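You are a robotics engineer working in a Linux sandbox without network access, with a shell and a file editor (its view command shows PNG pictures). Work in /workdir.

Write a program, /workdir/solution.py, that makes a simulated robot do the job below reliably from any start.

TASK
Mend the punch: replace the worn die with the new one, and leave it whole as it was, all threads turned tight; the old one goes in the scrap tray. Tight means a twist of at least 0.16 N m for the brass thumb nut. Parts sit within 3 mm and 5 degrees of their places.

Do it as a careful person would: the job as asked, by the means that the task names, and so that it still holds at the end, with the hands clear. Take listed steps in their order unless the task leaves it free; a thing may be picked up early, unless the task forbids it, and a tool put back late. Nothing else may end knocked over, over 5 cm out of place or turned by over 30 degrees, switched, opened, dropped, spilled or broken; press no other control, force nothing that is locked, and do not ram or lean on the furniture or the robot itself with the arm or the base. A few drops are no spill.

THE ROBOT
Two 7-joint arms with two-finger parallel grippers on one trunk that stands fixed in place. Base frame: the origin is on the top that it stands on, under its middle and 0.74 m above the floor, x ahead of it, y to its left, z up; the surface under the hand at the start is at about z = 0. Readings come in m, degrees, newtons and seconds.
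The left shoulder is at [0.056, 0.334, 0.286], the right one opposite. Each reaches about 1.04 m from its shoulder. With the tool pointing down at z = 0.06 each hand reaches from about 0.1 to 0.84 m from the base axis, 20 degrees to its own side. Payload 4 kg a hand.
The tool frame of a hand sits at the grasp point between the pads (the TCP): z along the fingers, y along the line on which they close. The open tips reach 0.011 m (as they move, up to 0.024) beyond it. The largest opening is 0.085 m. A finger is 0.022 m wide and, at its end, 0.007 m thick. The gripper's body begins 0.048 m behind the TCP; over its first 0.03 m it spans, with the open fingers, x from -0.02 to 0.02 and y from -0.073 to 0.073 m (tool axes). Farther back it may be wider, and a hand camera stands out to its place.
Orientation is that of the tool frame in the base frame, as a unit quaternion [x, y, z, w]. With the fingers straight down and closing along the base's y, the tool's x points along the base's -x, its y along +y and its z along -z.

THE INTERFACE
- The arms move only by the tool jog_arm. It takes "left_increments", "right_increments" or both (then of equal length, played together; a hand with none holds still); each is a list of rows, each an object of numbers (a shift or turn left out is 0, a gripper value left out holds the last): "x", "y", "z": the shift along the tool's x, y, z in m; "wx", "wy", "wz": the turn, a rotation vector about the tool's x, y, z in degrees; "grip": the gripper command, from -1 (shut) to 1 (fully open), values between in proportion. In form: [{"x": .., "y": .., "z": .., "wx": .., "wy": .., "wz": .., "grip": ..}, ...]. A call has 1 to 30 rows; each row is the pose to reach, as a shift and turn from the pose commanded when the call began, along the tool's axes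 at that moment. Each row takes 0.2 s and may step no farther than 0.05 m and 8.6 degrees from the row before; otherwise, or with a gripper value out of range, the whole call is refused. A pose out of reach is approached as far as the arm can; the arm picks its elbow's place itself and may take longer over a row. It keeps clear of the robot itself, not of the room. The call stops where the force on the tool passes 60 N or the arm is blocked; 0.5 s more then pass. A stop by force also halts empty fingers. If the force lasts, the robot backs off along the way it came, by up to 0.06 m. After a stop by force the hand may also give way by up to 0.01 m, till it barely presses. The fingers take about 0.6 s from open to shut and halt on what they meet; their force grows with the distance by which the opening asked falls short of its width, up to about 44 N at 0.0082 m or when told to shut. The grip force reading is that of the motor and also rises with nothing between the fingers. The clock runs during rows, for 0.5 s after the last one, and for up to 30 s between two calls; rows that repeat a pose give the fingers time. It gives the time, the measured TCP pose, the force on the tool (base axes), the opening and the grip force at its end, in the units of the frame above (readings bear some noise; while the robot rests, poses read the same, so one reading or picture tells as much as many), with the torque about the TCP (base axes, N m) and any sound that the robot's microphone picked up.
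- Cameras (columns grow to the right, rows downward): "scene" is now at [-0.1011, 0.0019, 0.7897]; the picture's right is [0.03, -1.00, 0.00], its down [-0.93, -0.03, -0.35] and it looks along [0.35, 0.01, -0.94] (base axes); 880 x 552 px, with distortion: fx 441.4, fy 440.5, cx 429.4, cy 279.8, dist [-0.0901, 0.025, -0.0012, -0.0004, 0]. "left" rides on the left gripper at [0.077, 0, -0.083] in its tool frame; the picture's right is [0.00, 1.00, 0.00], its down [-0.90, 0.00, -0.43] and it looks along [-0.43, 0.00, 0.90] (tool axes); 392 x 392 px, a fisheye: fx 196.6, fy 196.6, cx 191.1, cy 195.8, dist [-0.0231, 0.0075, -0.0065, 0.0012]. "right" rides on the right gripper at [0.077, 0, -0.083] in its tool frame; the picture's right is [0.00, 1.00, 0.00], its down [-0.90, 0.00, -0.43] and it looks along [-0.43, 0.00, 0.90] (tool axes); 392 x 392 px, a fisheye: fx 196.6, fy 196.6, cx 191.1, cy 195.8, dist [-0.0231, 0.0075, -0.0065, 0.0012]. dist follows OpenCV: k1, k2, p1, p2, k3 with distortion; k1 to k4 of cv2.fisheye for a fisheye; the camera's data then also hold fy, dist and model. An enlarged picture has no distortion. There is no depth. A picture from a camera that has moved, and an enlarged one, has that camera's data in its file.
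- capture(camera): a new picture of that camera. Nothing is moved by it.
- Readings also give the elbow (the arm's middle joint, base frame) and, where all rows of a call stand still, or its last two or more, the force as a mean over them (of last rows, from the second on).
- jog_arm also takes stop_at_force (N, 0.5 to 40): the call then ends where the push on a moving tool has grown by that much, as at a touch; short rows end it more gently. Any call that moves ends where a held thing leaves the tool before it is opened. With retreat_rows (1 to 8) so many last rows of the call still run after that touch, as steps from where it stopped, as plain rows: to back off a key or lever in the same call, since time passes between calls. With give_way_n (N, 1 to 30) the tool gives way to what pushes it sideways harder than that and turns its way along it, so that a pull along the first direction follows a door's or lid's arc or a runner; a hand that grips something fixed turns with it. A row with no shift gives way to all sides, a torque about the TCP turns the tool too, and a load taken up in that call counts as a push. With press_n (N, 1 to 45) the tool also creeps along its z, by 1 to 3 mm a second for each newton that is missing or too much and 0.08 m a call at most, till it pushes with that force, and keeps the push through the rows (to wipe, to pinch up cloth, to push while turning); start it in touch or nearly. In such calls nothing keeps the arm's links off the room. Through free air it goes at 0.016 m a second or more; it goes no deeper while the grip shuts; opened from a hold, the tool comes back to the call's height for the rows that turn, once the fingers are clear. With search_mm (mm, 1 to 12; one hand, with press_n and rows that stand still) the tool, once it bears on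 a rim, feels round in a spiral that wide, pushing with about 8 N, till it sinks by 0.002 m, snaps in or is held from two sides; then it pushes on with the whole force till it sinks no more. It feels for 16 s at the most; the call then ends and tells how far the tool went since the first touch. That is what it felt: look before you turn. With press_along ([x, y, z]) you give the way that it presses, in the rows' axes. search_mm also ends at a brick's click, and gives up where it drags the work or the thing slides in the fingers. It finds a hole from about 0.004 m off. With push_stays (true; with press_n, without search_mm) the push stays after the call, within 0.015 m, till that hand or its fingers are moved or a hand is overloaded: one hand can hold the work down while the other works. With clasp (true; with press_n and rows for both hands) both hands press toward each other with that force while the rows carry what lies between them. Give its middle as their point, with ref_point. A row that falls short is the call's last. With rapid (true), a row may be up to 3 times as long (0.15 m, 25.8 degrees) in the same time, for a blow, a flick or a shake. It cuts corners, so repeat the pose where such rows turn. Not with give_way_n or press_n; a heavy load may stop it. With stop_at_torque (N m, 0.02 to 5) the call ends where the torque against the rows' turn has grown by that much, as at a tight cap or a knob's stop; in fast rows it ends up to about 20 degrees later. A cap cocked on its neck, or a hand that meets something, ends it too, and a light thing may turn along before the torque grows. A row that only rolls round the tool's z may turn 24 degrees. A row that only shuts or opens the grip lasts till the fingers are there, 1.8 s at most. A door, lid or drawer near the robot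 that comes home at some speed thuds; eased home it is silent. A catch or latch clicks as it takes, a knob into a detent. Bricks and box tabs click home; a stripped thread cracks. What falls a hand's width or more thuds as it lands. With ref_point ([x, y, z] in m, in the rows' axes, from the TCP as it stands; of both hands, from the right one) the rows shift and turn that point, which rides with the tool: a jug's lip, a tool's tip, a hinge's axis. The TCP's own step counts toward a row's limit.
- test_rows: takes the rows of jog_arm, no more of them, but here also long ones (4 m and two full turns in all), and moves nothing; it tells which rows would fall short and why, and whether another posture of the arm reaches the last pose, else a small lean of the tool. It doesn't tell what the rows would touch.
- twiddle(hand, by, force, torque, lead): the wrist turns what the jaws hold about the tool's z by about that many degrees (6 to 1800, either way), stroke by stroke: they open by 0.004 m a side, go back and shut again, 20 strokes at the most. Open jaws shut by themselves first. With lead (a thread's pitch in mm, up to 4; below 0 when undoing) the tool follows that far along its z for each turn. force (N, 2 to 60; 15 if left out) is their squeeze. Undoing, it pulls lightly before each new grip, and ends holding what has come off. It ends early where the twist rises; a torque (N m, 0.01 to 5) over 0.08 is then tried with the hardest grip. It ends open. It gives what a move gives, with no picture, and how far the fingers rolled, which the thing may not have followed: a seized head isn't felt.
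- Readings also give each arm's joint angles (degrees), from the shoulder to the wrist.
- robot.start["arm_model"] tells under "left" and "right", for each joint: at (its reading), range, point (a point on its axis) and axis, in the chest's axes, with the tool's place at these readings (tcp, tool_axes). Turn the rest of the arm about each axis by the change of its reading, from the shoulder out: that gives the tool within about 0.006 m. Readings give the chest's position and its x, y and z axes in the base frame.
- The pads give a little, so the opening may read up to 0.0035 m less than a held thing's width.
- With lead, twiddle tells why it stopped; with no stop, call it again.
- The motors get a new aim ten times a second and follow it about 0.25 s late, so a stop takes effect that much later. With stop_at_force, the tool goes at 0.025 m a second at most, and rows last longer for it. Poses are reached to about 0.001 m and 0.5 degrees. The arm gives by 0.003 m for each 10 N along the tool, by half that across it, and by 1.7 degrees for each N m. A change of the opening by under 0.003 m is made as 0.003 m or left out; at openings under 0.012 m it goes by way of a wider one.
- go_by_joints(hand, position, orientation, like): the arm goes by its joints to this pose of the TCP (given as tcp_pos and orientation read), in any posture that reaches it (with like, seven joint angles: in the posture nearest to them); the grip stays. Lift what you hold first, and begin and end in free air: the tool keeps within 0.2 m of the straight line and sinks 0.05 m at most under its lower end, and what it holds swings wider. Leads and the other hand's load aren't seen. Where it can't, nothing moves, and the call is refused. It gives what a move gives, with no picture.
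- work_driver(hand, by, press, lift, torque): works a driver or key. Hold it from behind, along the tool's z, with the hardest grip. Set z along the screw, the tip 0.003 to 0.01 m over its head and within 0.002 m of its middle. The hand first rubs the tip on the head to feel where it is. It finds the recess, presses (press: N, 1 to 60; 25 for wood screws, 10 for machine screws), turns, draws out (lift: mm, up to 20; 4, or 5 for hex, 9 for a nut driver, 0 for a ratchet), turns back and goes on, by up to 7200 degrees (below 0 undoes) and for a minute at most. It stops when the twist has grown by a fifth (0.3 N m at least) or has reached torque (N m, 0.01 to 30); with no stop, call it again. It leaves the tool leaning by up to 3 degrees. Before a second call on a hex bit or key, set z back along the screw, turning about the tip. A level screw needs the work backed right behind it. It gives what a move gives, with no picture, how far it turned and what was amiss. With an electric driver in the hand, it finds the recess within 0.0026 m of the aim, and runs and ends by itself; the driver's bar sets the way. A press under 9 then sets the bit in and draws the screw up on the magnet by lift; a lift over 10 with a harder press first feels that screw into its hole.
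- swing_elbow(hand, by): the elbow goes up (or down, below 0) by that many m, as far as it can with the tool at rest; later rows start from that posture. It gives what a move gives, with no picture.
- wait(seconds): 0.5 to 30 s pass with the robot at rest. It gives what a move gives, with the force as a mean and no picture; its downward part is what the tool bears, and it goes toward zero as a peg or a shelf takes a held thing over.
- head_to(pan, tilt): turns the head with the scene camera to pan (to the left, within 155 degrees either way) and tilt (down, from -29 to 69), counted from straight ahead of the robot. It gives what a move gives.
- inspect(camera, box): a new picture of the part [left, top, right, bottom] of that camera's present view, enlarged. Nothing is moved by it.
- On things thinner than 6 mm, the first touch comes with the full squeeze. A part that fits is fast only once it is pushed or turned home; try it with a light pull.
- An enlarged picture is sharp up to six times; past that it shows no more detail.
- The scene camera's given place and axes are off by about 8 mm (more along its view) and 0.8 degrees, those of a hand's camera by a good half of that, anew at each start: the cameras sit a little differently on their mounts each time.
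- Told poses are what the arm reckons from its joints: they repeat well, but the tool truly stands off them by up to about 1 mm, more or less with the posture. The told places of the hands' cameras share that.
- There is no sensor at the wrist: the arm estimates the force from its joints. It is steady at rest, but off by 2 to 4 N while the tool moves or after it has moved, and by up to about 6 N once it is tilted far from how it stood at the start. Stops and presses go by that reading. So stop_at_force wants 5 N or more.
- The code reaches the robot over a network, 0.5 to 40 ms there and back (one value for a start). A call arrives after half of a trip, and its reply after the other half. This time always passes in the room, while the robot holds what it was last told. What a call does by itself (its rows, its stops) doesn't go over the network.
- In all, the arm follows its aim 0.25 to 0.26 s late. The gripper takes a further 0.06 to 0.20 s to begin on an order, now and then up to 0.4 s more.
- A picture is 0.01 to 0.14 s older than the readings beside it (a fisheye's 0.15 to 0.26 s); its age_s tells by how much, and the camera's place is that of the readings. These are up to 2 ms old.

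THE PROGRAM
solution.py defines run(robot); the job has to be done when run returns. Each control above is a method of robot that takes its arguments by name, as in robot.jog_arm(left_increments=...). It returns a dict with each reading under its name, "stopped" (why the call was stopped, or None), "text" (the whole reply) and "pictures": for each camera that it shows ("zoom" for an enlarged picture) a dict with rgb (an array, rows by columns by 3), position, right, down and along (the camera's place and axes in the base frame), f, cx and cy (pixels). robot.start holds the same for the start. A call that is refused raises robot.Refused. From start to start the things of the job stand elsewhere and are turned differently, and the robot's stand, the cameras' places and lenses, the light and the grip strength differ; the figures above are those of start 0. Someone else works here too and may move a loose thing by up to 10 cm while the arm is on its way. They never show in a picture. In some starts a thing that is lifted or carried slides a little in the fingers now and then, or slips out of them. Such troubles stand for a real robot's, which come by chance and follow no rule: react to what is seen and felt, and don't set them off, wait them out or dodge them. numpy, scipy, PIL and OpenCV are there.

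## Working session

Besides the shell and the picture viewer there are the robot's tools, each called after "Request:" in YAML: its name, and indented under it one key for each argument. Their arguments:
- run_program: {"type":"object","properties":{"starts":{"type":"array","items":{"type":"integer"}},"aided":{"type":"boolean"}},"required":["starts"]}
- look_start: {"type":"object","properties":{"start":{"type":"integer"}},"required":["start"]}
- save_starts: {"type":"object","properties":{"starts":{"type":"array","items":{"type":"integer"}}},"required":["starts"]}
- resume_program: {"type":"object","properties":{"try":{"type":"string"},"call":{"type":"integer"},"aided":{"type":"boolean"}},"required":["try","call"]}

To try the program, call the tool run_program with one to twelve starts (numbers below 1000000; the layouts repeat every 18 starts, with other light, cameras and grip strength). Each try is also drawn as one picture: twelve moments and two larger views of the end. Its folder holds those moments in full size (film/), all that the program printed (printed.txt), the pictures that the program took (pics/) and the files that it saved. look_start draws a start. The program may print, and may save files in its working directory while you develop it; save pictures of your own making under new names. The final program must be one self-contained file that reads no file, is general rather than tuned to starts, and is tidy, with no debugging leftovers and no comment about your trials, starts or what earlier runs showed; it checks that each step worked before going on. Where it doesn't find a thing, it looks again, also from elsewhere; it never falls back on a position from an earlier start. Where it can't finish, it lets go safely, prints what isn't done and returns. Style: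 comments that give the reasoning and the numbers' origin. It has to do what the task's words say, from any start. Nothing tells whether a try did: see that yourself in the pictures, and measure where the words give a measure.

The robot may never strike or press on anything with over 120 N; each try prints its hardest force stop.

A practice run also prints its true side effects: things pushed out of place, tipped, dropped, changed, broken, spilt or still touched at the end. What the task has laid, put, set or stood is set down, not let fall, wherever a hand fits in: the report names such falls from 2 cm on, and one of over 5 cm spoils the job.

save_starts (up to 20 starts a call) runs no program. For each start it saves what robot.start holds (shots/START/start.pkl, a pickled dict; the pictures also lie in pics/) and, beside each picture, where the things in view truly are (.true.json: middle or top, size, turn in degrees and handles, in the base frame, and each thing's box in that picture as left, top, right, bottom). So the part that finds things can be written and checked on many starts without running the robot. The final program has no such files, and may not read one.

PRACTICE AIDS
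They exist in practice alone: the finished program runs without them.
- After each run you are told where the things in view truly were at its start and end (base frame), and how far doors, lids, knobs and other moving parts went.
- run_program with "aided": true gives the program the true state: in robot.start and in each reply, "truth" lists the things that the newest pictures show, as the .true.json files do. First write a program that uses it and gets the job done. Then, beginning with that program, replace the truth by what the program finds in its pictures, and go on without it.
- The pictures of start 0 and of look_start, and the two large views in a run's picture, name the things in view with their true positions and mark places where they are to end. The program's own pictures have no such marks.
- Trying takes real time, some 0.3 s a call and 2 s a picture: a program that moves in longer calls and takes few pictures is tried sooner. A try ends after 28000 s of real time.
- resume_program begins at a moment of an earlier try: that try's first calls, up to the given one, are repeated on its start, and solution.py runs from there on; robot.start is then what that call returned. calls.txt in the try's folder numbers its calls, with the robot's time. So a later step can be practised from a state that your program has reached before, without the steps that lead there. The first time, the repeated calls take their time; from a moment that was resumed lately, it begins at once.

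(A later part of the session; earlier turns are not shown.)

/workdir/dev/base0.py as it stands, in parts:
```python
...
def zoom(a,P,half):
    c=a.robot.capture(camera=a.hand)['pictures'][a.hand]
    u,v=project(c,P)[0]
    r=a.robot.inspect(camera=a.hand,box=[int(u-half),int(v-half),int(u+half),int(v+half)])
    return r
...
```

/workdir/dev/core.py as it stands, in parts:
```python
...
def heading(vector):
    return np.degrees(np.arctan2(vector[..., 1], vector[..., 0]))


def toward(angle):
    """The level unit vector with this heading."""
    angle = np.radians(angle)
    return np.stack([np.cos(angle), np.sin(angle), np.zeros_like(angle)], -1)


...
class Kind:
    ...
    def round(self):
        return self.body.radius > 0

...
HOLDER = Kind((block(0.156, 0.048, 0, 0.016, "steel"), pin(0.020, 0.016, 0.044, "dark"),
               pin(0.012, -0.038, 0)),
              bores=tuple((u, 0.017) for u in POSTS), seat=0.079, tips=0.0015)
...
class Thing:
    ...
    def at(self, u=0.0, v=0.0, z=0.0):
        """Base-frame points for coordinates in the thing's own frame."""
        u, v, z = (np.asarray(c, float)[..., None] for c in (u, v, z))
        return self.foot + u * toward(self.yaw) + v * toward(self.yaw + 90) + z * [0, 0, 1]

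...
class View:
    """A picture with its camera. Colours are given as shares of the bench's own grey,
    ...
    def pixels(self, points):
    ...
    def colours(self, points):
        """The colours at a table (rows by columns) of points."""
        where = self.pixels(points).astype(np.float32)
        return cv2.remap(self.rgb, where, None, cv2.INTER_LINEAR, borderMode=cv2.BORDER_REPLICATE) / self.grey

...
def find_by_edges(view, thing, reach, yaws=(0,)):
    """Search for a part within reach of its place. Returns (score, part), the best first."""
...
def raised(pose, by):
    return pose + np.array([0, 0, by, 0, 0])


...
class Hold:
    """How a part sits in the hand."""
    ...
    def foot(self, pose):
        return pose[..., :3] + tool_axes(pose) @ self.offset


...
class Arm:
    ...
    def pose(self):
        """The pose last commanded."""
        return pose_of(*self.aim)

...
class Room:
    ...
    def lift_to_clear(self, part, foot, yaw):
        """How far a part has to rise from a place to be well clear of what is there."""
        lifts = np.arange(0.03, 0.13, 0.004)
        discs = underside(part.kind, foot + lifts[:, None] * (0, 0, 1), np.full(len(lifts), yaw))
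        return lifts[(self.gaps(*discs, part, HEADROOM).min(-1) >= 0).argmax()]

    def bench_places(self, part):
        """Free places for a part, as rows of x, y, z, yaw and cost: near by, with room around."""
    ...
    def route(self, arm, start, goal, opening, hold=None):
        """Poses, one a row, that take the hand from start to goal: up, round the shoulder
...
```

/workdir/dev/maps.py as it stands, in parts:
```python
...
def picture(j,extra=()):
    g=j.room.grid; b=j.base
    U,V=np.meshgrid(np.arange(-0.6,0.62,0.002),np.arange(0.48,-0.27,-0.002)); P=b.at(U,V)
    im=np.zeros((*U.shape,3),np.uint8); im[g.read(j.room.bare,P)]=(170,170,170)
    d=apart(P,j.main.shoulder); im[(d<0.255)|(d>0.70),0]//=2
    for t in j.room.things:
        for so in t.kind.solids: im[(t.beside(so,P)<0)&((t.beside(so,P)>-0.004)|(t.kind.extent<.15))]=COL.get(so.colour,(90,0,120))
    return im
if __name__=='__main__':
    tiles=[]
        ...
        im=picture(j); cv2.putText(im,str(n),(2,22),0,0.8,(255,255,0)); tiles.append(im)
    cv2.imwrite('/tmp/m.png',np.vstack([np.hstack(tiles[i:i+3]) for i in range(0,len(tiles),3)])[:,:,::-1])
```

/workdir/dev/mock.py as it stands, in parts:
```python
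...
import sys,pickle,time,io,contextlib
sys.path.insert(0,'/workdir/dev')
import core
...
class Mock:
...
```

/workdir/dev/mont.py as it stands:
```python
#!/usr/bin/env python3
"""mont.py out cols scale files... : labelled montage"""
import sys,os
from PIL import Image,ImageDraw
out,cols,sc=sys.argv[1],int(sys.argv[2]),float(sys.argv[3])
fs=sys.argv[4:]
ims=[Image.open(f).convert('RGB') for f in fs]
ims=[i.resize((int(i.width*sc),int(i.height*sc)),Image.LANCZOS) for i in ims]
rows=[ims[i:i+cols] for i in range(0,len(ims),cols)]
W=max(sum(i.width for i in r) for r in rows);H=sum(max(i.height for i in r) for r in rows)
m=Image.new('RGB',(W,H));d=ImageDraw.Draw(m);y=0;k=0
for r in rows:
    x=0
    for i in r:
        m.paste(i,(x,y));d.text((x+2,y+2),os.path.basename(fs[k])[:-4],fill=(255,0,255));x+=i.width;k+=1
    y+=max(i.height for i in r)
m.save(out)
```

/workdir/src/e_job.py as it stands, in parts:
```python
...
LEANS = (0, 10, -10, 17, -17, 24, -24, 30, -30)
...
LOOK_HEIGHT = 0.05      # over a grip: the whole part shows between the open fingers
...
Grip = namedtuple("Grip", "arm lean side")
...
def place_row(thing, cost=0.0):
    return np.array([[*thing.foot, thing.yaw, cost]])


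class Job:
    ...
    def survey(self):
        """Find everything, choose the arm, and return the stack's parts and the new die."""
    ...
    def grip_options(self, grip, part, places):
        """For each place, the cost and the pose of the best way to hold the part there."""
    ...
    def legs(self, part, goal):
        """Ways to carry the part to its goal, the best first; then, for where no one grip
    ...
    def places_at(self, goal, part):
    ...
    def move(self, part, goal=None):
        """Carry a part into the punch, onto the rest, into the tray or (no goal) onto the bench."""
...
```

View /workdir/runs/015_start10/film.png

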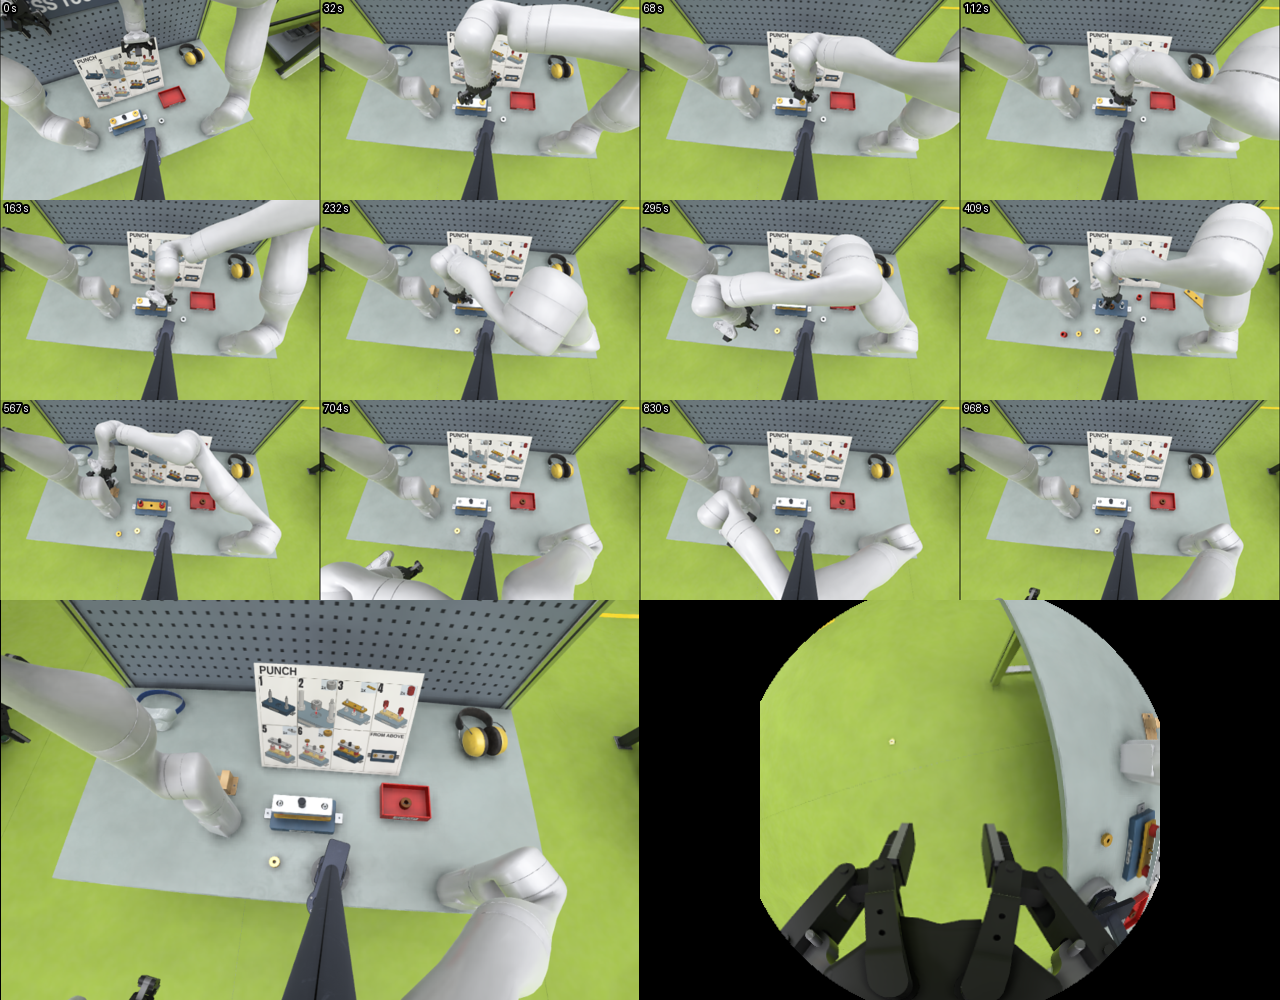

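```bash
cd /workdir; cat > dev/lg.sh <<'EOF'
#!/bin/bash
# lg.sh run from to [width]
awk -v a=$2 -v b=$3 '($1>=a && $1<=b)' /workdir/runs/$1/log.txt | sed -e 's/find_by_//' -e "s/'//g" -e 's/  */ /g' -e 's/jog_a //' -e 's/stopped in row \([0-9]*\) ([a-z]* hand): /r\1 /' -e 's/the force on the tool changed by as much as was asked; the commanded pose[a-z ]*/touch /' -e 's/; the commanded pose is now the measured one//' | grep -v "> park" | cut -c1-${4:-220}
EOF
chmod +x dev/lg.sh; dev/lg.sh 015_start0 193 212; grep -h -E "in_hand|REACH|heard" runs/015_start{0,9,10}/log.txt | sed -e 's/at \[[^]]*\]//' -e "s/'//g" -e 's/  */ /g' | cut -c1-200 | head -40
```

```text
 193 444.4 . r 1 p [ 0.2196 -0.1795 0.0892] y18.1 l-9.9 w0.0479 F [ 0. -0.7 -0.5] Tz0.02 J7 -18 
 194 447.0 . r 10 p [ 0.0498 -0.1286 0.086 ] y47.7 l-17.0 w0.0479 F [-0.3 -0.6 -0.6] Tz0.12 J7 -30 
 196 448.0 SEE edges pic 196 new die reach (0.025,) scores [0.64, 0.19] at [ 0.0441 -0.1319 0. ] moved mm [-2.2 1.4 0. ] dyaw 0.0 miss mm [-0.9 -0.9] top 0.0 tilt 0
 197 449.0 . r 2 p [ 0.048 -0.1287 0.0541] y47.7 l-17.1 w0.0479 F [0. 0.1 0.8] Tz0.08 J7 -31 
 198 450.3 . r 4 {stop_at_force: 10} p [ 0.0476 -0.1276 0.0358] y47.7 l-17.2 w0.0479 F [ 0.1 -0.8 1.1] Tz0.13 J7 -32 
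 199 452.0 . r 1 p [ 0.0476 -0.1276 0.036 ] y48.2 l-17.1 w0.0320 F [ 0.1 -0.6 1. ] Tz0.04 J7 -32 
 200 453.3 . r 4 p [ 0.0476 -0.1272 0.0656] y48.2 l-17.0 w0.0320 F [-0.7 -1.3 -3.3] Tz0.06 J7 -31 
 200 453.3 > set_down new die 
 201 454.2 . r 23 p [ 0.0475 -0.1283 0.1057] y48.2 l-16.9 w0.0000 F [-0.4 0.1 -1.9] Tz-0.08 J7 -30 STOP r3 the held thing left the tool 
 201 454.2 ! Lost in set_down: the new die is not in the fingers
 201 454.2 PRINT the new die is not in the fingers; trying again
 201 454.2 > find_again new die
 202 455.3 . r 1 p [ 0.0475 -0.1281 0.1054] y48.2 l-17.0 w0.0476 F [-0.5 0.2 -1.8] Tz-0.07 J7 -30 
 203 456.5 . r 3 p [ 0.048 -0.1281 0.1562] y48.2 l-16.7 w0.0476 F [-0.1 0.3 -2.5] Tz-0.08 J7 -29 
 205 457.5 SEE edges pic 205 new die reach (0.03,) scores [] NONE; guess miss mm [ 1.9 -35.3] top 29.8 tilt 0
 205 457.5 > search new die 
 205 457.5 > overview right 
 206 460.7 . r 13 p [-0.0357 -0.1453 0.2193] y10.2 l-0.2 w0.0476 F [ 1.2 -0.7 -0.1] Tz0.02 J7 -94 
 208 461.7 SEE edges pic 208 new die reach (0.25,) scores [0.91, 0.49, 0.37] at [ 0.0413 -0.095 0. ] moved mm [-2.6 36.3 0. ] dyaw 0.0 miss mm [-0.7 1. ] top 0.0 tilt 0
 208 461.7 > choose_leg new die punch
 209 470.0 . r 30 p [ 0.0595 -0.6294 0.3621] y-89.8 l0.2 w0.0476 F [ 1. -2.2 0.6] Tz0.03 J7 -26 
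 210 471.4 . r 1 p [ 0.0598 -0.6306 0.362 ] y-89.8 l0.2 w0.0476 F [ 0.1 -1.7 0.4] Tz-0.01 J7 -26 
 211 474.5 . swing r 0 {by: 0.3} p [ 0.0598 -0.6303 0.3619] y-89.8 l0.2 w0.0476 F [ 0.8 -1.5 0.4] Tz0.00 J7 -1 REACH 
 211 474.5 LEG left -10 pick [ 0.0407 -0.0981 0.0349 258.1786 -10. ] put [ 0.1278 -0.0766 0.0349 330. -10. ] last False
 211 474.5 > take new die 
 211 474.5 > overview left 
 212 481.2 . l 30 p [0.3525 0.0752 0.3606] y251.4 l0.1 w0.0852 F [-1.6 0.3 1.7] Tz0.11 J7 41 
 22 57.4 . swing r 0 {by: 0.3} p [0.172 0.1011 0.1678] y189.6 l0.1 w0.0852 F [-1. -0.5 0.3] Tz-0.11 J7 106 REACH 
 211 474.5 . swing r 0 {by: 0.3} p [ 0.0598 -0.6303 0.3619] y-89.8 l0.2 w0.0476 F [ 0.8 -1.5 0.4] Tz0.00 J7 -1 REACH 
 214 487.4 . swing l 0 {by: 0.3} p [ 0.1207 -0.0811 0.2208] y190.2 l0.1 w0.0852 F [-0.5 0.4 1.1] Tz0.00 J7 81 REACH 
 259 568.3 . swing r 0 {by: 0.3} p [0.1422 0.1073 0.0799] y77.7 l0.2 w0.0320 F [ 0.1 -0.8 -0.7] Tz0.10 J7 -18 REACH 
 261 569.3 SEE find_in_hand pic 261 new die reach () scores [0.66] moved mm [ 0.4 -1.2 -2.7] dyaw 0.0 miss mm [-0.4 -2.2] top -2.3 tilt 0
 266 574.4 SEE find_in_hand pic 266 new die reach () scores [0.45] moved mm [-0.2 1.1 1.9] dyaw 0.0 miss mm [ 0.4 -1.8] top -0.7 tilt 0
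 285 607.8 SEE find_in_hand pic 285 stripper plate reach () scores [0.84] moved mm [0.3 0.6 0.1] dyaw 0.3 miss mm [0.1 0.8] top -0.3 tilt 0 yaw 0.5
 302 637.0 SEE find_in_hand pic 302 left spring reach () scores [0.61] moved mm [ 0.2 -1.9 -2. ] dyaw 0.0 miss mm [-0.2 -2.9] top -1.9 tilt 0
 307 644.2 SEE find_in_hand pic 307 left spring reach () scores [0.31] moved mm [ 0. -1.3 -5.8] dyaw -0.0 miss mm [ 0.6 -3.9] top -3.8 tilt 0
 325 673.6 SEE find_in_hand pic 325 right spring reach () scores [0.42] moved mm [-2.4 -2.9 -2.4] dyaw -0.0 miss mm [-1.9 -2.7] top -2.2 tilt 0
 342 699.5 SEE find_in_hand pic 342 holder plate reach () scores [0.67] moved mm [0.1 0.4 1.2] dyaw -0.1 miss mm [ 0.4 -1.1] top 0.4 tilt 0 yaw 0.2
 358 725.5 . swing r 0 {by: 0.3} p [0.1404 0.1649 0.157 ] y164.7 l0.2 w0.0292 F [-1.2 -0.1 0.3] Tz-0.01 J7 76 REACH 
 360 726.5 SEE find_in_hand pic 360 left nut reach () scores [0.50] moved mm [ 3.9 -0.8 -3.9] dyaw -0.0 miss mm [ 4. -0.8] top -4.0 tilt 0
 403 853.2 SEE find_in_hand pic 403 right nut reach () scores [0.52] moved mm [ 3.1 -0.6 -3.5] dyaw -0.0 miss mm [ 3.3 -1.3] top -4.1 tilt 0
 22 57.0 . swing r 0 {by: 0.3} p [0.219 0.1131 0.1677] y190.0 l0.2 w0.0852 F [-0.9 2.3 -1.8] Tz0.01 J7 111 REACH 
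 202 449.8 SEE find_in_hand pic 202 new die reach () scores [0.63] moved mm [ 0.1 -1.6 -2.3] dyaw 0.0 miss mm [-0.7 -2.7] top -1.8 tilt 0
 207 454.7 SEE find_in_hand pic 207 new die reach () scores [0.50] moved mm [-0.3 1.3 2.1] dyaw -0.0 miss mm [-0.8 -1.2] top -0.3 tilt 1
 225 488.3 SEE find_in_hand pic 225 stripper plate reach () scores [0.86] moved mm [0.1 0.5 0.4] dyaw 0.4 miss mm [0.3 0.5] top -0.7 tilt 0 yaw 0.4
 242 513.9 SEE find_in_hand pic 242 left spring reach () scores [0.64] moved mm [ 0.3 -2.1 -1.9] dyaw -0.0 miss mm [ 0.3 -1.8] top -1.6 tilt 0
 259 537.8 SEE find_in_hand pic 259 right spring reach () scores [0.80] moved mm [-0.1 -1.4 -1.7] dyaw -0.0 miss mm [-0.4 -1.2] top -1.3 tilt 0
 276 563.8 SEE find_in_hand pic 276 holder plate reach () scores [0.59] moved mm [-0.1 0.2 -1. ] dyaw 0.0 miss mm [0.5 0. ] top -2.6 tilt 0 yaw 0.5
 293 587.3 SEE find_in_hand pic 293 left nut reach () scores [0.56] moved mm [ 2.4 -0.2 -2.2] dyaw -0.0 miss mm [ 1.8 -0.1] top -2.6 tilt 1
 340 729.2 SEE find_in_hand pic 340 right nut reach () scores [0.53] moved mm [ 3.6 -0.6 -3.7] dyaw 0.0 miss mm [ 3.1 -0.9] top -3.3 tilt 0
 21 50.6 . swing r 0 {by: 0.3} p [0.1732 0.1277 0.1681] y190.0 l-0.1 w0.0852 F [-0.4 0. 0.5] Tz-0.16 J7 104 REACH 
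 108 295.3 . jog_a r 22 p [-0.039 0.2527 0.1672] y168.2 l0.0 w0.0296 F [-0.4 0.1 1.4] Tz-0.06 J7 61 REACH 
 199 444.7 SEE find_in_hand pic 199 new die reach () scores [0.58] moved mm [-0.1 -1.7 -3.3] dyaw 0.0 miss mm [ 0. -2.4] top -3.5 tilt 0
 204 449.8 SEE find_in_hand pic 204 new die reach () scores [0.62] moved mm [0.4 1.7 3.2] dyaw -0.0 miss mm [ 0.3 -0.9] top -0.6 tilt 1
 223 484.2 SEE find_in_hand pic 223 stripper plate reach () scores [0.91] moved mm [ 0.4 -0.3 -1. ] dyaw 0.0 miss mm [0.3 0.3] top -1.6 tilt 0 yaw 0.4
 240 511.5 SEE find_in_hand pic 240 left spring reach () scores [0.73] moved mm [-0.8 -2.2 -2.5] dyaw 0.0 miss mm [-0.5 -1.4] top -2.7 tilt 0
 245 517.4 SEE find_in_hand pic 245 left spring reach () scores [0.40] moved mm [ 0.1 -0.8 -1.4] dyaw -0.0 miss mm [-0.2 -2.3] top -4.6 tilt 0
 263 542.9 SEE find_in_hand pic 263 right spring reach () scores [0.70] moved mm [-1.1 -2.1 -2.3] dyaw -0.0 miss mm [-0.9 -2.3] top -2.8 tilt 0
 268 548.8 SEE find_in_hand pic 268 right spring reach () scores [0.44] moved mm [-0.2 -1.9 -2.8] dyaw 0.0 miss mm [-1. -3.2] top -5.2 tilt 0
 285 577.4 SEE find_in_hand pic 285 holder plate reach () scores [0.61] moved mm [-0. 0.1 -1.3] dyaw 0.2 miss mm [0.9 0.2] top -2.9 tilt 0 yaw -0.3
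 300 601.5 . jog_a r 29 p [-0.0556 0.2415 0.2051] y164.9 l0.2 w0.0000 F [0.7 0.6 1.5] Tz-0.17 J7 65 STOP stopped in row 7 (right hand): the held thing left the tool; the commanded pose is now the meas
 301 602.7 . jog_a r 1 p [-0.0556 0.2418 0.2054] y164.9 l0.2 w0.0464 F [0.6 0.6 1.7] Tz-0.17 J7 65 heard: thud, thud, thud 
 327 649.2 . swing r 0 {by: 0.3} p [-0.2743 -0.0445 0.22 ] y90.2 l-0.2 w0.0464 F [-0.6 1.4 2.2] Tz-0.17 J7 -32 REACH 
 335 669.1 . swing r 0 {by: 0.3} p [-0.056 0.2414 0.0768] y164.9 l0.0 w0.0464 F [-1.1 -0.1 1.6] Tz-0.19 J7 98 REACH 
 343 677.7 . swing r 0 {by: 0.3} p [-0.005 0.1805 0.2202] y130.2 l-0.1 w0.0464 F [-0.1 0.7 1. ] Tz-0.13 J7 80 REACH 
 347 683.5 . swing r 0 {by: 0.3} p [0.0464 0.1375 0.2199] y207.3 l-0.3 w0.0464 F [-0.6 0.2 1.6] Tz-0.20 J7 175 REACH 
 351 694.1 . swing r 0 {by: 0.3} p [-0.1186 0.3119 0.221 ] y70.2 l15.0 w0.0464 F [-0.8 1.2 2.1] Tz-0.21 J7 -18 REACH 
```

```bash
cd /workdir; cat > dev/views.py <<'EOF'
import sys,pickle,glob
sys.path.insert(0,'/workdir/dev')
import core
from core import *
np.set_printoptions(precision=4,suppress=True,linewidth=200)
def load(run):
    f=open(f'/workdir/runs/{run}/views.pkl','rb')
    while True:
        try: r=pickle.load(f)
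        except EOFError: return
        v=View(r['pic'],r['spheres']); v.eye,v.axes,v.grey=r['eye'],r['axes'],r['grey']
        r['view']=v; r['n']=r['pic'].get('n'); r['run']=run
        r['thing']=Thing(r['name'],getattr(core,r['kind']),r['foot'],r['yaw']) if r['kind'] and hasattr(core,r['kind']) else None
        yield r
def sheet(ims,cols,out='/tmp/m.png',size=320):
    ims=[cv2.resize(i,(size,size*i.shape[0]//i.shape[1]),interpolation=cv2.INTER_AREA) for i in ims]
    h=max(i.shape[0] for i in ims); M=np.zeros((-(-len(ims)//cols)*h,cols*size,3),np.uint8)
    for k,i in enumerate(ims): M[k//cols*h:k//cols*h+i.shape[0],k%cols*size:k%cols*size+size]=i
    cv2.imwrite(out,M[...,::-1])
def lab(r,pts=None,text=''):
    im=np.array(r['pic']['rgb'],np.uint8).copy()
    if pts is not None:
        for x,y in r['view'].pixels(pts): cv2.circle(im,(int(round(x)),int(round(y))),1,(0,255,0),-1)
    cv2.putText(im,f"{r['run'][9:]}:{r['n']} {r['name']} {text}",(4,int(im.shape[1]/22)),0,im.shape[1]/700,(255,0,255),max(1,im.shape[1]//400)); return im
if __name__=='__main__':
    ns=set(map(int,sys.argv[3:])); ims={}
    for r in load(sys.argv[1]):
        if r['n'] in ns: ims[r['n']]=lab(r)
    sheet(list(ims.values()),min(len(ims),1300//int(sys.argv[2])),size=int(sys.argv[2]))
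EOF
python3 dev/views.py 015_start8 320 11 34 74 136 146 164 178 195 202 214 225 242 276 294 328 132
```

```text
(no output)
```

View /tmp/m.png

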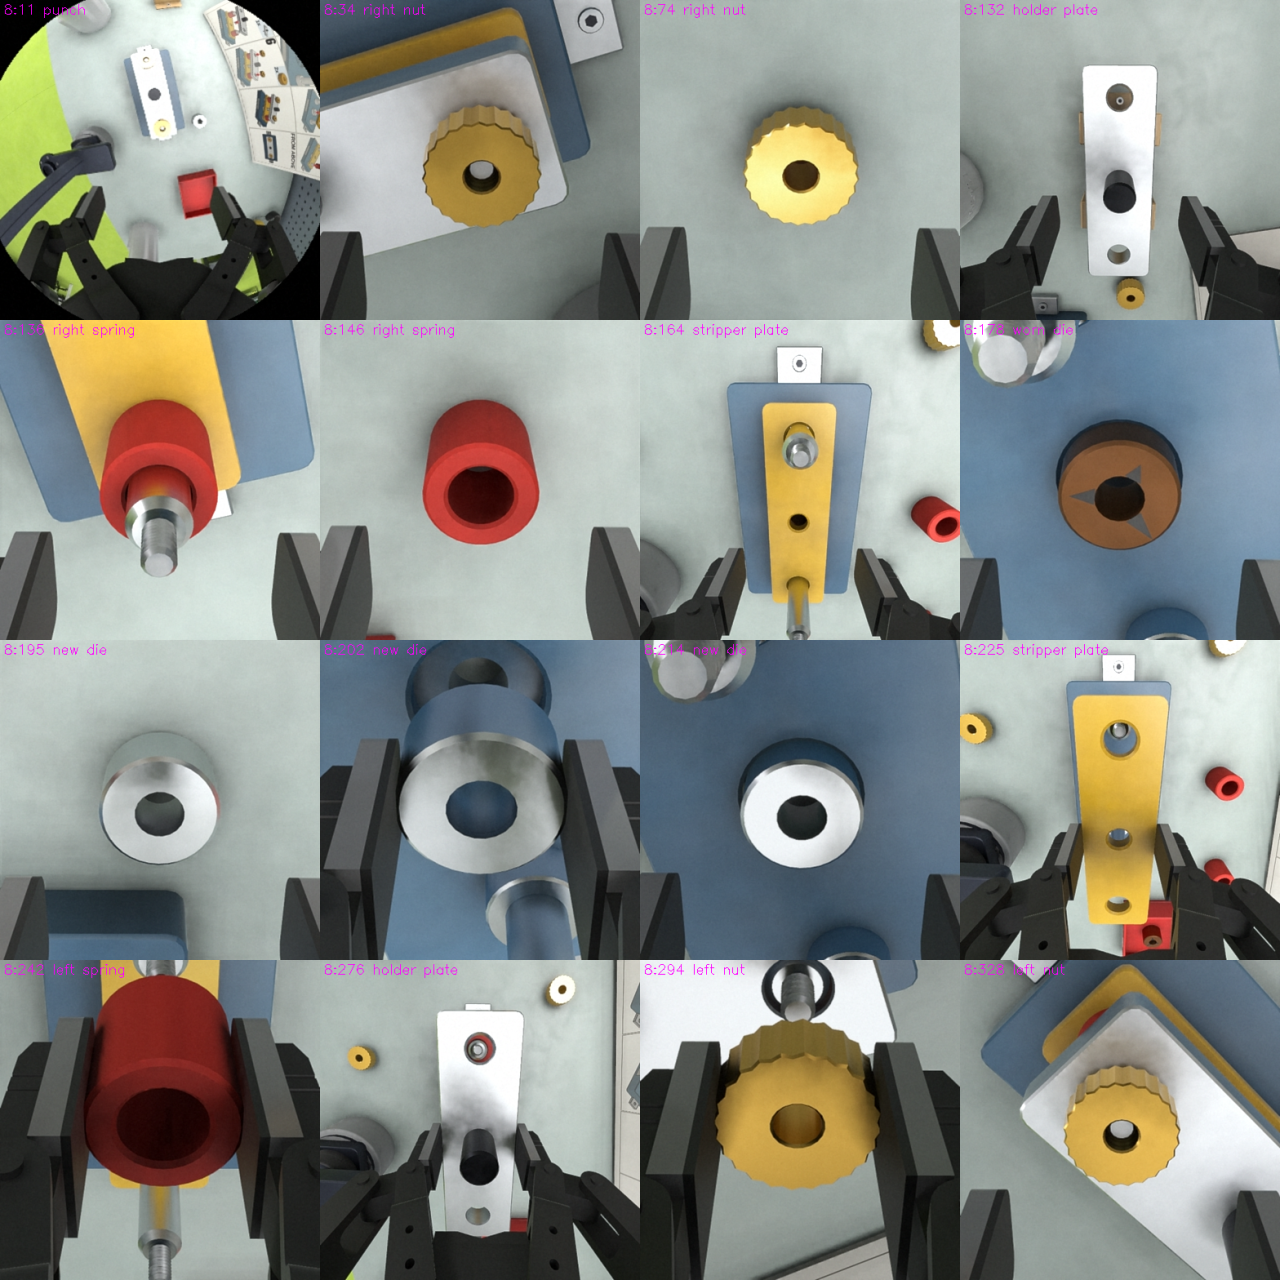

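```bash
cd /workdir; cat > /tmp/r.py <<'EOF'
import sys; sys.path.insert(0,'/workdir/dev')
from views import *
from scipy.signal import find_peaks
acc={}
for run in ('015_start8','015_start9','015_start0'):
  for r in load(run):
    if r['f']!='find_by_edges' or r['args'][0]!=0.025: continue
    v=r['view']; f=find_by_edges(v,r['thing'],*r['args'])
    if not f: continue
    t=f[0][1]; b=t.kind.body
    def prof(key,P):
        c=np.sqrt(v.colours(P)); g=np.linalg.norm(np.gradient(c,axis=1),axis=-1).mean(0)
        acc.setdefault((r['kind'],key),[]).append(g/g.max())
    rr=np.arange(0,0.02,0.00005)
    if t.kind.round:
        h=heading(v.eye-t.top)
        for nm,a in (('near',h+np.arange(-60,60,3)),('far',h+180+np.arange(-60,60,3))):
            prof(nm,t.top+toward(a)[:,None]*rr[:,None])
    else:
        for s in(-1,1):
            prof('v+10',t.at(np.linspace(-.06,.06,30)[:,None],s*(0.01+rr),b.high))
            prof('u+70',t.at(s*(0.07+rr),np.linspace(-.012,.012,30)[:,None],b.high))
        for nm,u in(('post',-.058),('post',.058),('mid',0)):
            if t.foot[2]<0.01 or abs(t.foot[2]-.045)<.002: prof(nm,t.at(u,0,b.high)+toward(np.arange(0,360,5))[:,None]*rr[:,None])
for k,g in acc.items():
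    g=np.mean(g,0); p=find_peaks(g,prominence=.08)[0]
    print(k,[(round(rr[i]*1000,2),round(g[i],2)) for i in p])
print(r['pic']['rgb'].shape)
EOF
python3 /tmp/r.py | sed -e 's/np.float[0-9]*//g'; python3 - <<'EOF'
import glob,json
from PIL import Image
import subprocess
print(subprocess.run("ls /workdir/runs/00[2-6]*/pics/*zoom.png | head -40",shell=True,capture_output=True,text=True).stdout)
EOF
dev/lg.sh 015_start8 122 131 150
```

```text
('NUT', 'near') [((4.3), (0.84)), ((14.0), (0.32))]
('NUT', 'far') [((0.85), (0.35)), ((4.35), (0.76)), ((5.2), (0.54)), ((14.7), (0.34))]
('HOLDER', 'v+10') [((13.65), (0.96))]
('HOLDER', 'u+70') [((8.0), (0.81))]
('HOLDER', 'post') [((1.25), (0.34)), ((8.85), (0.98))]
('HOLDER', 'mid') [((9.95), (0.97))]
('SPRING', 'near') [((8.4), (0.62)), ((9.05), (0.62)), ((13.6), (0.13)), ((15.0), (0.29))]
('SPRING', 'far') [((4.3), (0.25)), ((8.5), (0.54)), ((10.1), (0.28)), ((14.95), (0.98))]
('STRIPPER', 'v+10') [((12.0), (0.97))]
('STRIPPER', 'u+70') [((8.15), (0.82)), ((18.1), (0.22))]
('STRIPPER', 'post') [((8.1), (0.97)), ((9.75), (0.69))]
('STRIPPER', 'mid') [((6.3), (0.97)), ((8.05), (0.77))]
('WORN_DIE', 'near') [((6.0), (0.82)), ((14.7), (0.24)), ((16.05), (0.4))]
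('WORN_DIE', 'far') [((6.9), (0.83)), ((15.95), (0.5))]
('NEW_DIE', 'near') [((6.35), (0.56)), ((15.25), (0.28))]
('NEW_DIE', 'far') [((6.65), (0.58)), ((15.6), (0.28))]
(392, 392, 3)
/workdir/runs/002_start0/pics/001_zoom.png
/workdir/runs/002_start0/pics/002_zoom.png
/workdir/runs/002_start0/pics/003_zoom.png
/workdir/runs/002_start0/pics/004_zoom.png
/workdir/runs/002_start0/pics/005_zoom.png
/workdir/runs/002_start0/pics/006_zoom.png
/workdir/runs/002_start0/pics/007_zoom.png
/workdir/runs/002_start0/pics/008_zoom.png

 122 319.2 SEE edges pic 122 holder plate reach (0.025,) scores [0.92, 0.44, 0.44] at [0.1711 0.0945 0.079 ] moved mm [-0.1 -0.5 0. ] dyaw 0.1 miss mm
 123 320.3 . r 2 p [0.1717 0.0921 0.1257] y92.9 l9.9 w0.0649 F [0.4 0.3 1.7] Tz0.04 J7 5 
 124 321.8 . r 5 {stop_at_force: 10} p [0.1712 0.0926 0.1033] y92.9 l9.9 w0.0649 F [-1.2 -0.4 2. ] Tz-0.05 J7 3 
 125 323.4 . r 1 p [0.1712 0.0924 0.103 ] y92.9 l9.9 w0.0480 F [-1.1 -0.4 1.5] Tz-0.03 J7 3 
 126 325.3 . r 7 p [0.1706 0.0922 0.1537] y92.9 l9.9 w0.0480 F [ 0.9 0.1 -4.7] Tz-0.02 J7 6 
 126 325.3 > set_down holder plate rest
 127 330.2 . r 21 p [0.2374 0.3644 0.0999] y93.7 l10.3 w0.0480 F [ 0. 0.3 -3.7] Tz-0.01 J7 11 
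 128 332.9 . r 10 {stop_at_force: 8} p [0.2375 0.3648 0.0695] y93.9 l10.2 w0.0480 F [-0.4 1.4 -0.8] Tz0.00 J7 11 STOP r10 touch 
 129 334.0 . r 1 p [0.2375 0.3649 0.0697] y93.9 l10.2 w0.0649 F [-0.3 0.1 0.8] Tz-0.01 J7 11 
 130 335.1 . r 3 p [0.237 0.3644 0.1203] y93.9 l10.4 w0.0649 F [ 0.8 -0.1 0.2] Tz-0.01 J7 12 
```

```bash
cd /workdir; cat dev/layouts.py dev/maps.py; python3 dev/mont.py /tmp/m.png 3 0.5 $(for n in 1 2 3 4 5 6 7 11 12 13 14 15 16 17 9; do echo shots/$n/pics/000_scene.png; done)
```

```text
import json,numpy as np
def layout(s):
    th={}
    for cam in ('scene','left','right'):
        for x in json.load(open(f'/workdir/shots/{s%18}/pics/000_{cam}.true.json'))['things']: th.setdefault(x['name'],x)
    t=th['punch holder plate'];a=np.radians(t['yaw']);u=np.array([np.cos(a),np.sin(a)]);v=np.array([-u[1],u[0]])
    c=np.array(t['centre'][:2])
    return dict(c=c,u=u,v=v,yaw=t['yaw'],rest=c-0.27*u+0.08*v,die=np.array(th['new die']['centre'][:2]),tray=th.get('red scrap tray'),leaflet=th['leaflet'])
if __name__=='__main__':
    L=np.array([0.06,0.33]);R=np.array([0.06,-0.33])
    for s in range(18):
        l=layout(s);d=lambda p:'%.2f/%.2f'%(np.linalg.norm(p-L),np.linalg.norm(p-R))
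        n=[l['c']+k*0.058*l['u'] for k in(-1,1)]
        print(s,'nutL',d(n[0]),'nutR',d(n[1]),'mast',np.round([np.linalg.norm(x-[0.03,0]) for x in n],3),'rest',l['rest'].round(2),d(l['rest']),'die',l['die'],d(l['die']),'tray',d(np.array(l['tray']['centre'][:2])) if l['tray'] else None)
from mock import *
def picture(j,extra=()):
    g=j.room.grid; b=j.base
    U,V=np.meshgrid(np.arange(-0.6,0.62,0.002),np.arange(0.48,-0.27,-0.002)); P=b.at(U,V)
    im=np.zeros((*U.shape,3),np.uint8); im[g.read(j.room.bare,P)]=(170,170,170)
    d=apart(P,j.main.shoulder); im[(d<0.255)|(d>0.70),0]//=2
    for t in j.room.things:
        for so in t.kind.solids: im[(t.beside(so,P)<0)&((t.beside(so,P)>-0.004)|(t.kind.extent<.15))]=COL.get(so.colour,(90,0,120))
    return im
if __name__=='__main__':
    tiles=[]
    for n in map(int,sys.argv[1:]):
        j=Job(Mock(n))
        with contextlib.redirect_stdout(io.StringIO()):
            try: j.run()
            except Trouble as e: pass
        im=picture(j); cv2.putText(im,str(n),(2,22),0,0.8,(255,255,0)); tiles.append(im)
    cv2.imwrite('/tmp/m.png',np.vstack([np.hstack(tiles[i:i+3]) for i in range(0,len(tiles),3)])[:,:,::-1])
```

View /tmp/m.png

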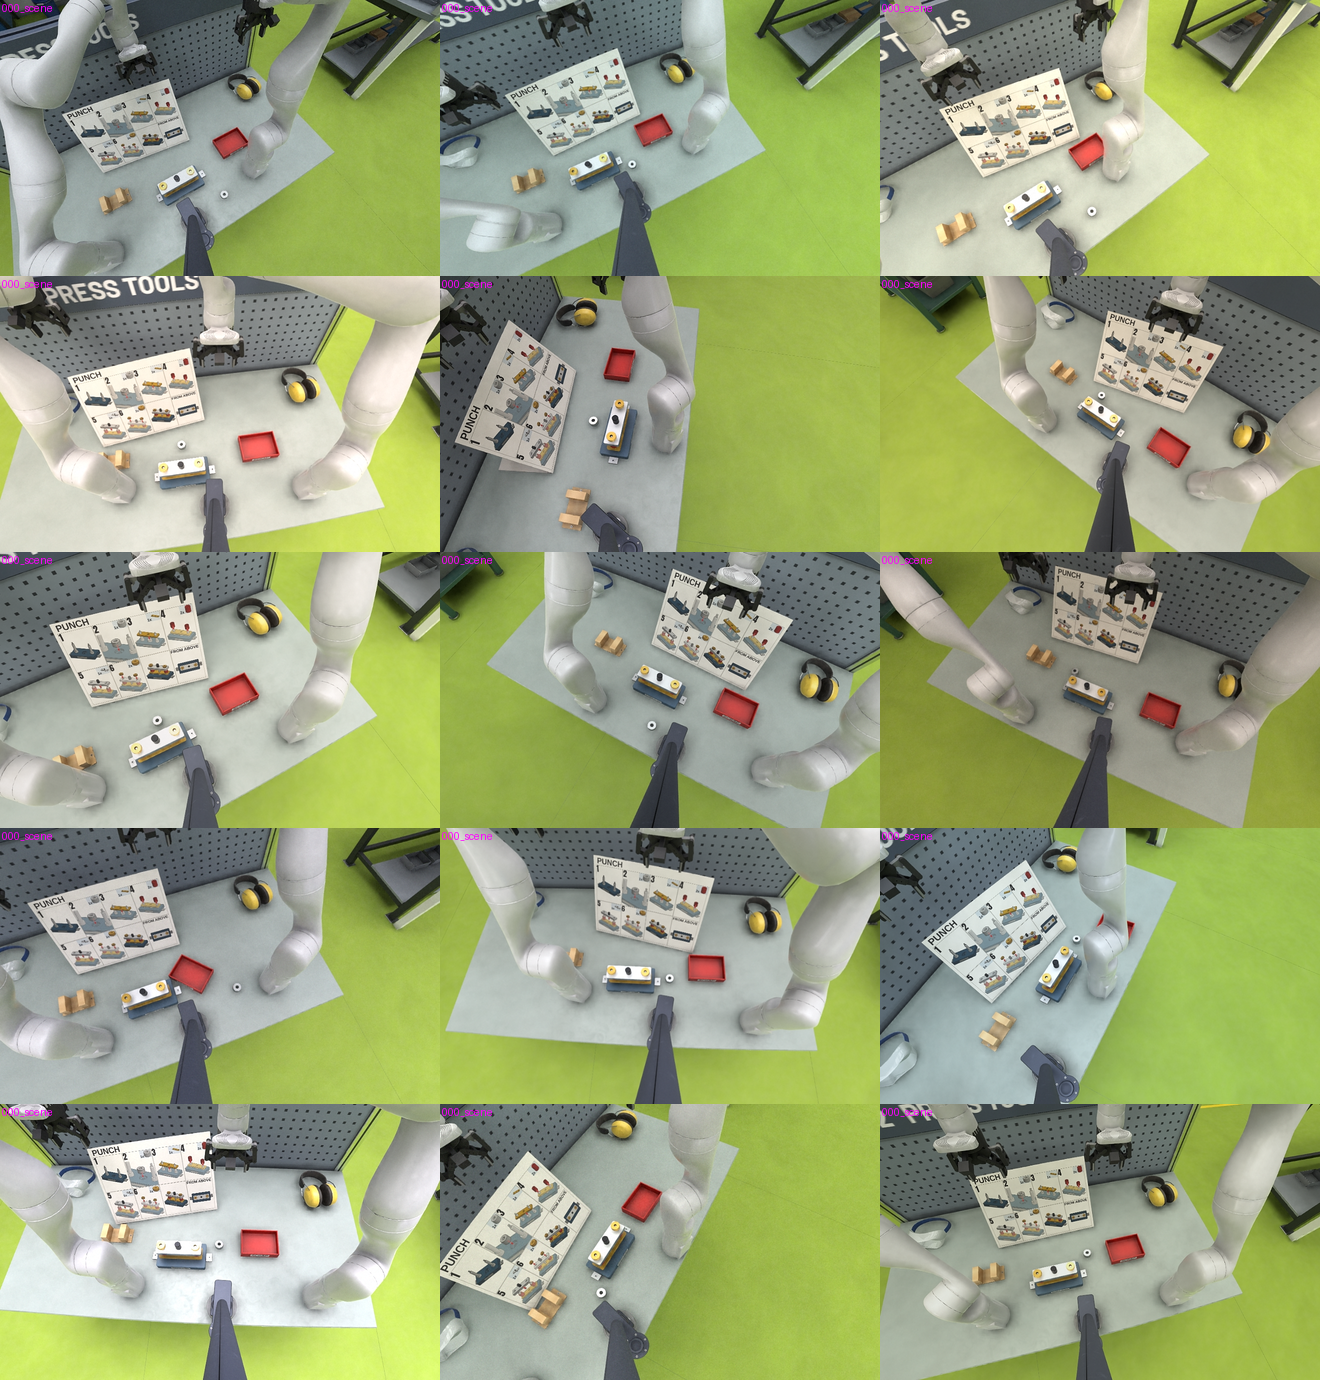

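```bash
cd /workdir; python3 dev/layouts.py | cut -c1-170; cat > /tmp/d.py <<'EOF'
import sys; sys.path.insert(0,'/workdir/dev')
from mock import *
j=Job(Mock(15)); stack,die=j.survey(); print(die.foot, j.tray.foot, j.tray.yaw)
for arm in j.rig.arms:
    for lean in LEANS:
        c,p=j.grip_options(Grip(arm,lean,0),die,place_row(die)); print(arm.side,lean,c,p, j.room.route(arm,arm.pose,raised(p[0],.05),.048) is not None if np.isfinite(c[0]) else '')
for l in j.legs(die,j.base): print(l.grip.arm.side,l.grip.lean,l.put)
EOF
python3 /tmp/d.py
```

```text
0 nutL 0.18/0.50 nutR 0.29/0.39 mast [0.199 0.125] rest [0.21 0.38] 0.16/0.73 die [ 0.045 -0.131] 0.46/0.20 tray 0.53/0.21
1 nutL 0.31/0.38 nutR 0.42/0.27 mast [0.132 0.148] rest [0.24 0.25] 0.20/0.60 die [ 0.025 -0.155] 0.49/0.18 tray None
2 nutL 0.22/0.48 nutR 0.32/0.37 mast [0.195 0.128] rest [0.26 0.34] 0.20/0.70 die [ 0.107 -0.059] 0.39/0.28 tray None
3 nutL 0.31/0.39 nutR 0.42/0.28 mast [0.158 0.151] rest [0.3  0.24] 0.26/0.61 die [ 0.004 -0.149] 0.48/0.19 tray 0.65/0.12
4 nutL 0.17/0.50 nutR 0.29/0.39 mast [0.185 0.109] rest [0.17 0.39] 0.12/0.72 die [0.229 0.124] 0.27/0.48 tray 0.53/0.22
5 nutL 0.54/0.17 nutR 0.65/0.17 mast [0.241 0.357] rest [0.13 0.03] 0.31/0.36 die [ 0.298 -0.218] 0.60/0.26 tray 0.86/0.37
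6 nutL 0.19/0.52 nutR 0.28/0.40 mast [0.227 0.132] rest [0.3  0.37] 0.24/0.74 die [0.257 0.158] 0.26/0.53 tray 0.51/0.18
7 nutL 0.19/0.48 nutR 0.31/0.37 mast [0.168 0.108] rest [0.15 0.37] 0.10/0.71 die [0.213 0.085] 0.29/0.44 tray 0.54/0.22
8 nutL 0.21/0.50 nutR 0.31/0.39 mast [0.206 0.148] rest [0.24 0.37] 0.18/0.72 die [0.259 0.018] 0.37/0.40 tray 0.55/0.23
9 nutL 0.21/0.50 nutR 0.31/0.39 mast [0.207 0.155] rest [0.23 0.37] 0.17/0.72 die [ 0.267 -0.028] 0.41/0.37 tray 0.55/0.25
10 nutL 0.17/0.51 nutR 0.28/0.40 mast [0.2   0.137] rest [0.16 0.4 ] 0.12/0.74 die [ 0.126 -0.069] 0.40/0.27 tray 0.52/0.27
11 nutL 0.21/0.53 nutR 0.30/0.42 mast [0.252 0.177] rest [0.3  0.39] 0.25/0.76 die [0.054 0.091] 0.24/0.42 tray 0.53/0.24
12 nutL 0.23/0.49 nutR 0.32/0.37 mast [0.213 0.136] rest [0.31 0.33] 0.25/0.71 die [0.274 0.162] 0.27/0.54 tray 0.55/0.16
13 nutL 0.18/0.51 nutR 0.28/0.40 mast [0.212 0.132] rest [0.23 0.39] 0.18/0.74 die [ 0.081 -0.195] 0.53/0.14 tray None
14 nutL 0.15/0.53 nutR 0.26/0.42 mast [0.221 0.14 ] rest [0.18 0.42] 0.15/0.76 die [ 0.166 -0.002] 0.35/0.34 tray 0.50/0.26
15 nutL 0.55/0.18 nutR 0.66/0.15 mast [0.257 0.365] rest [0.22 0.02] 0.35/0.39 die [ 0.254 -0.423] 0.78/0.22 tray 0.90/0.25
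16 nutL 0.16/0.56 nutR 0.26/0.45 mast [0.262 0.181] rest [0.26 0.43] 0.22/0.78 die [0.234 0.022] 0.35/0.39 tray 0.50/0.27
17 nutL 0.45/0.27 nutR 0.57/0.20 mast [0.193 0.289] rest [0.22 0.12] 0.26/0.48 die [ 0.124 -0.031] 0.37/0.31 tray 0.74/0.22
[ 0.254 -0.423  0.   ] [ 0.166 -0.557  0.   ] -163
left 0 [inf] [[  0.254  -0.423   0.033 -78.      0.   ]] 
left 10 [inf] [[  0.253  -0.419   0.035 -78.     10.   ]] 
left -10 [inf] [[  0.255  -0.426   0.035 -78.    -10.   ]] 
left 17 [3.814] [[  0.256  -0.417   0.036 252.     17.   ]] True
left -17 [5.485] [[  0.256  -0.417   0.036  72.    -17.   ]] True
left 24 [6.167] [[  0.256  -0.415   0.036 252.     24.   ]] True
left -24 [7.809] [[  0.256  -0.415   0.036  72.    -24.   ]] True
left 30 [11.856] [[  0.259  -0.415   0.036 237.     30.   ]] True
left -30 [14.26] [[  0.259  -0.415   0.036  57.    -30.   ]] True
right 0 [inf] [[  0.254  -0.423   0.033 -78.      0.   ]] 
right 10 [9.6] [[  0.257  -0.422   0.035 192.     10.   ]] True
right -10 [7.782] [[  0.256  -0.425   0.035 -48.    -10.   ]] True
right 17 [8.756] [[ 0.254 -0.428  0.036 87.    17.   ]] True
right -17 [7.974] [[  0.255  -0.428   0.036 -78.    -17.   ]] True
right 24 [9.653] [[ 0.254 -0.43   0.036 87.    24.   ]] True
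right -24 [9.12] [[  0.254  -0.43    0.036 267.    -24.   ]] True
right 30 [11.093] [[ 0.251 -0.431  0.036 72.    30.   ]] True
right -30 [11.089] [[  0.253  -0.432   0.036 267.    -30.   ]] True
```

```bash
cd /workdir; cat > /tmp/d.py <<'EOF'
import sys; sys.path.insert(0,'/workdir/dev')
from maps import *
j=Job(Mock(15)); stack,die=j.survey()
for part in reversed(stack[1:]): j.move(part, j.rest if part.kind is HOLDER else None)
j.move(stack[0], j.tray)
print(j.grip_options(Grip(j.main,0,0),die,j.places_at(j.base,die)), len(j.room.bench_places(die)))
for l in j.legs(die,j.base):
    arm=l.grip.arm; part=die
    start, hold = raised(l.pick, j.room.lift_to_clear(part, part.foot, part.yaw)), Hold(part, l.pick, l.grip)
    print(arm.side,l.grip.lean,l.put, j.room.route(arm, arm.pose, raised(l.pick, LOOK_HEIGHT), .048) is not None, j.room.route(arm,start,raised(l.put,.03),.032,hold) is not None)
cv2.imwrite('/tmp/m.png',picture(j)[...,::-1])
EOF
python3 /tmp/d.py
```

```text
(array([2.614]), array([[  0.199,  -0.26 ,   0.049, 267.009,   0.   ]])) 354
left 17 [  0.259  -0.1     0.036 285.     17.   ] False True
left 17 [  0.45    0.078   0.036 330.     17.   ] False True
left 17 [  0.465   0.063   0.036 330.     17.   ] False False
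left -17 [  0.26   -0.11    0.036 270.    -17.   ] False True
left -17 [  0.26   -0.125   0.036 270.    -17.   ] False True
left 24 [  0.45    0.065   0.036 315.     24.   ] False True
left 17 [  0.271  -0.101   0.036 315.     17.   ] False True
left 24 [  0.258  -0.098   0.036 285.     24.   ] False True
left 17 [  0.257  -0.085   0.036 300.     17.   ] False True
left -24 [  0.26   -0.112   0.036 270.    -24.   ] False True
```

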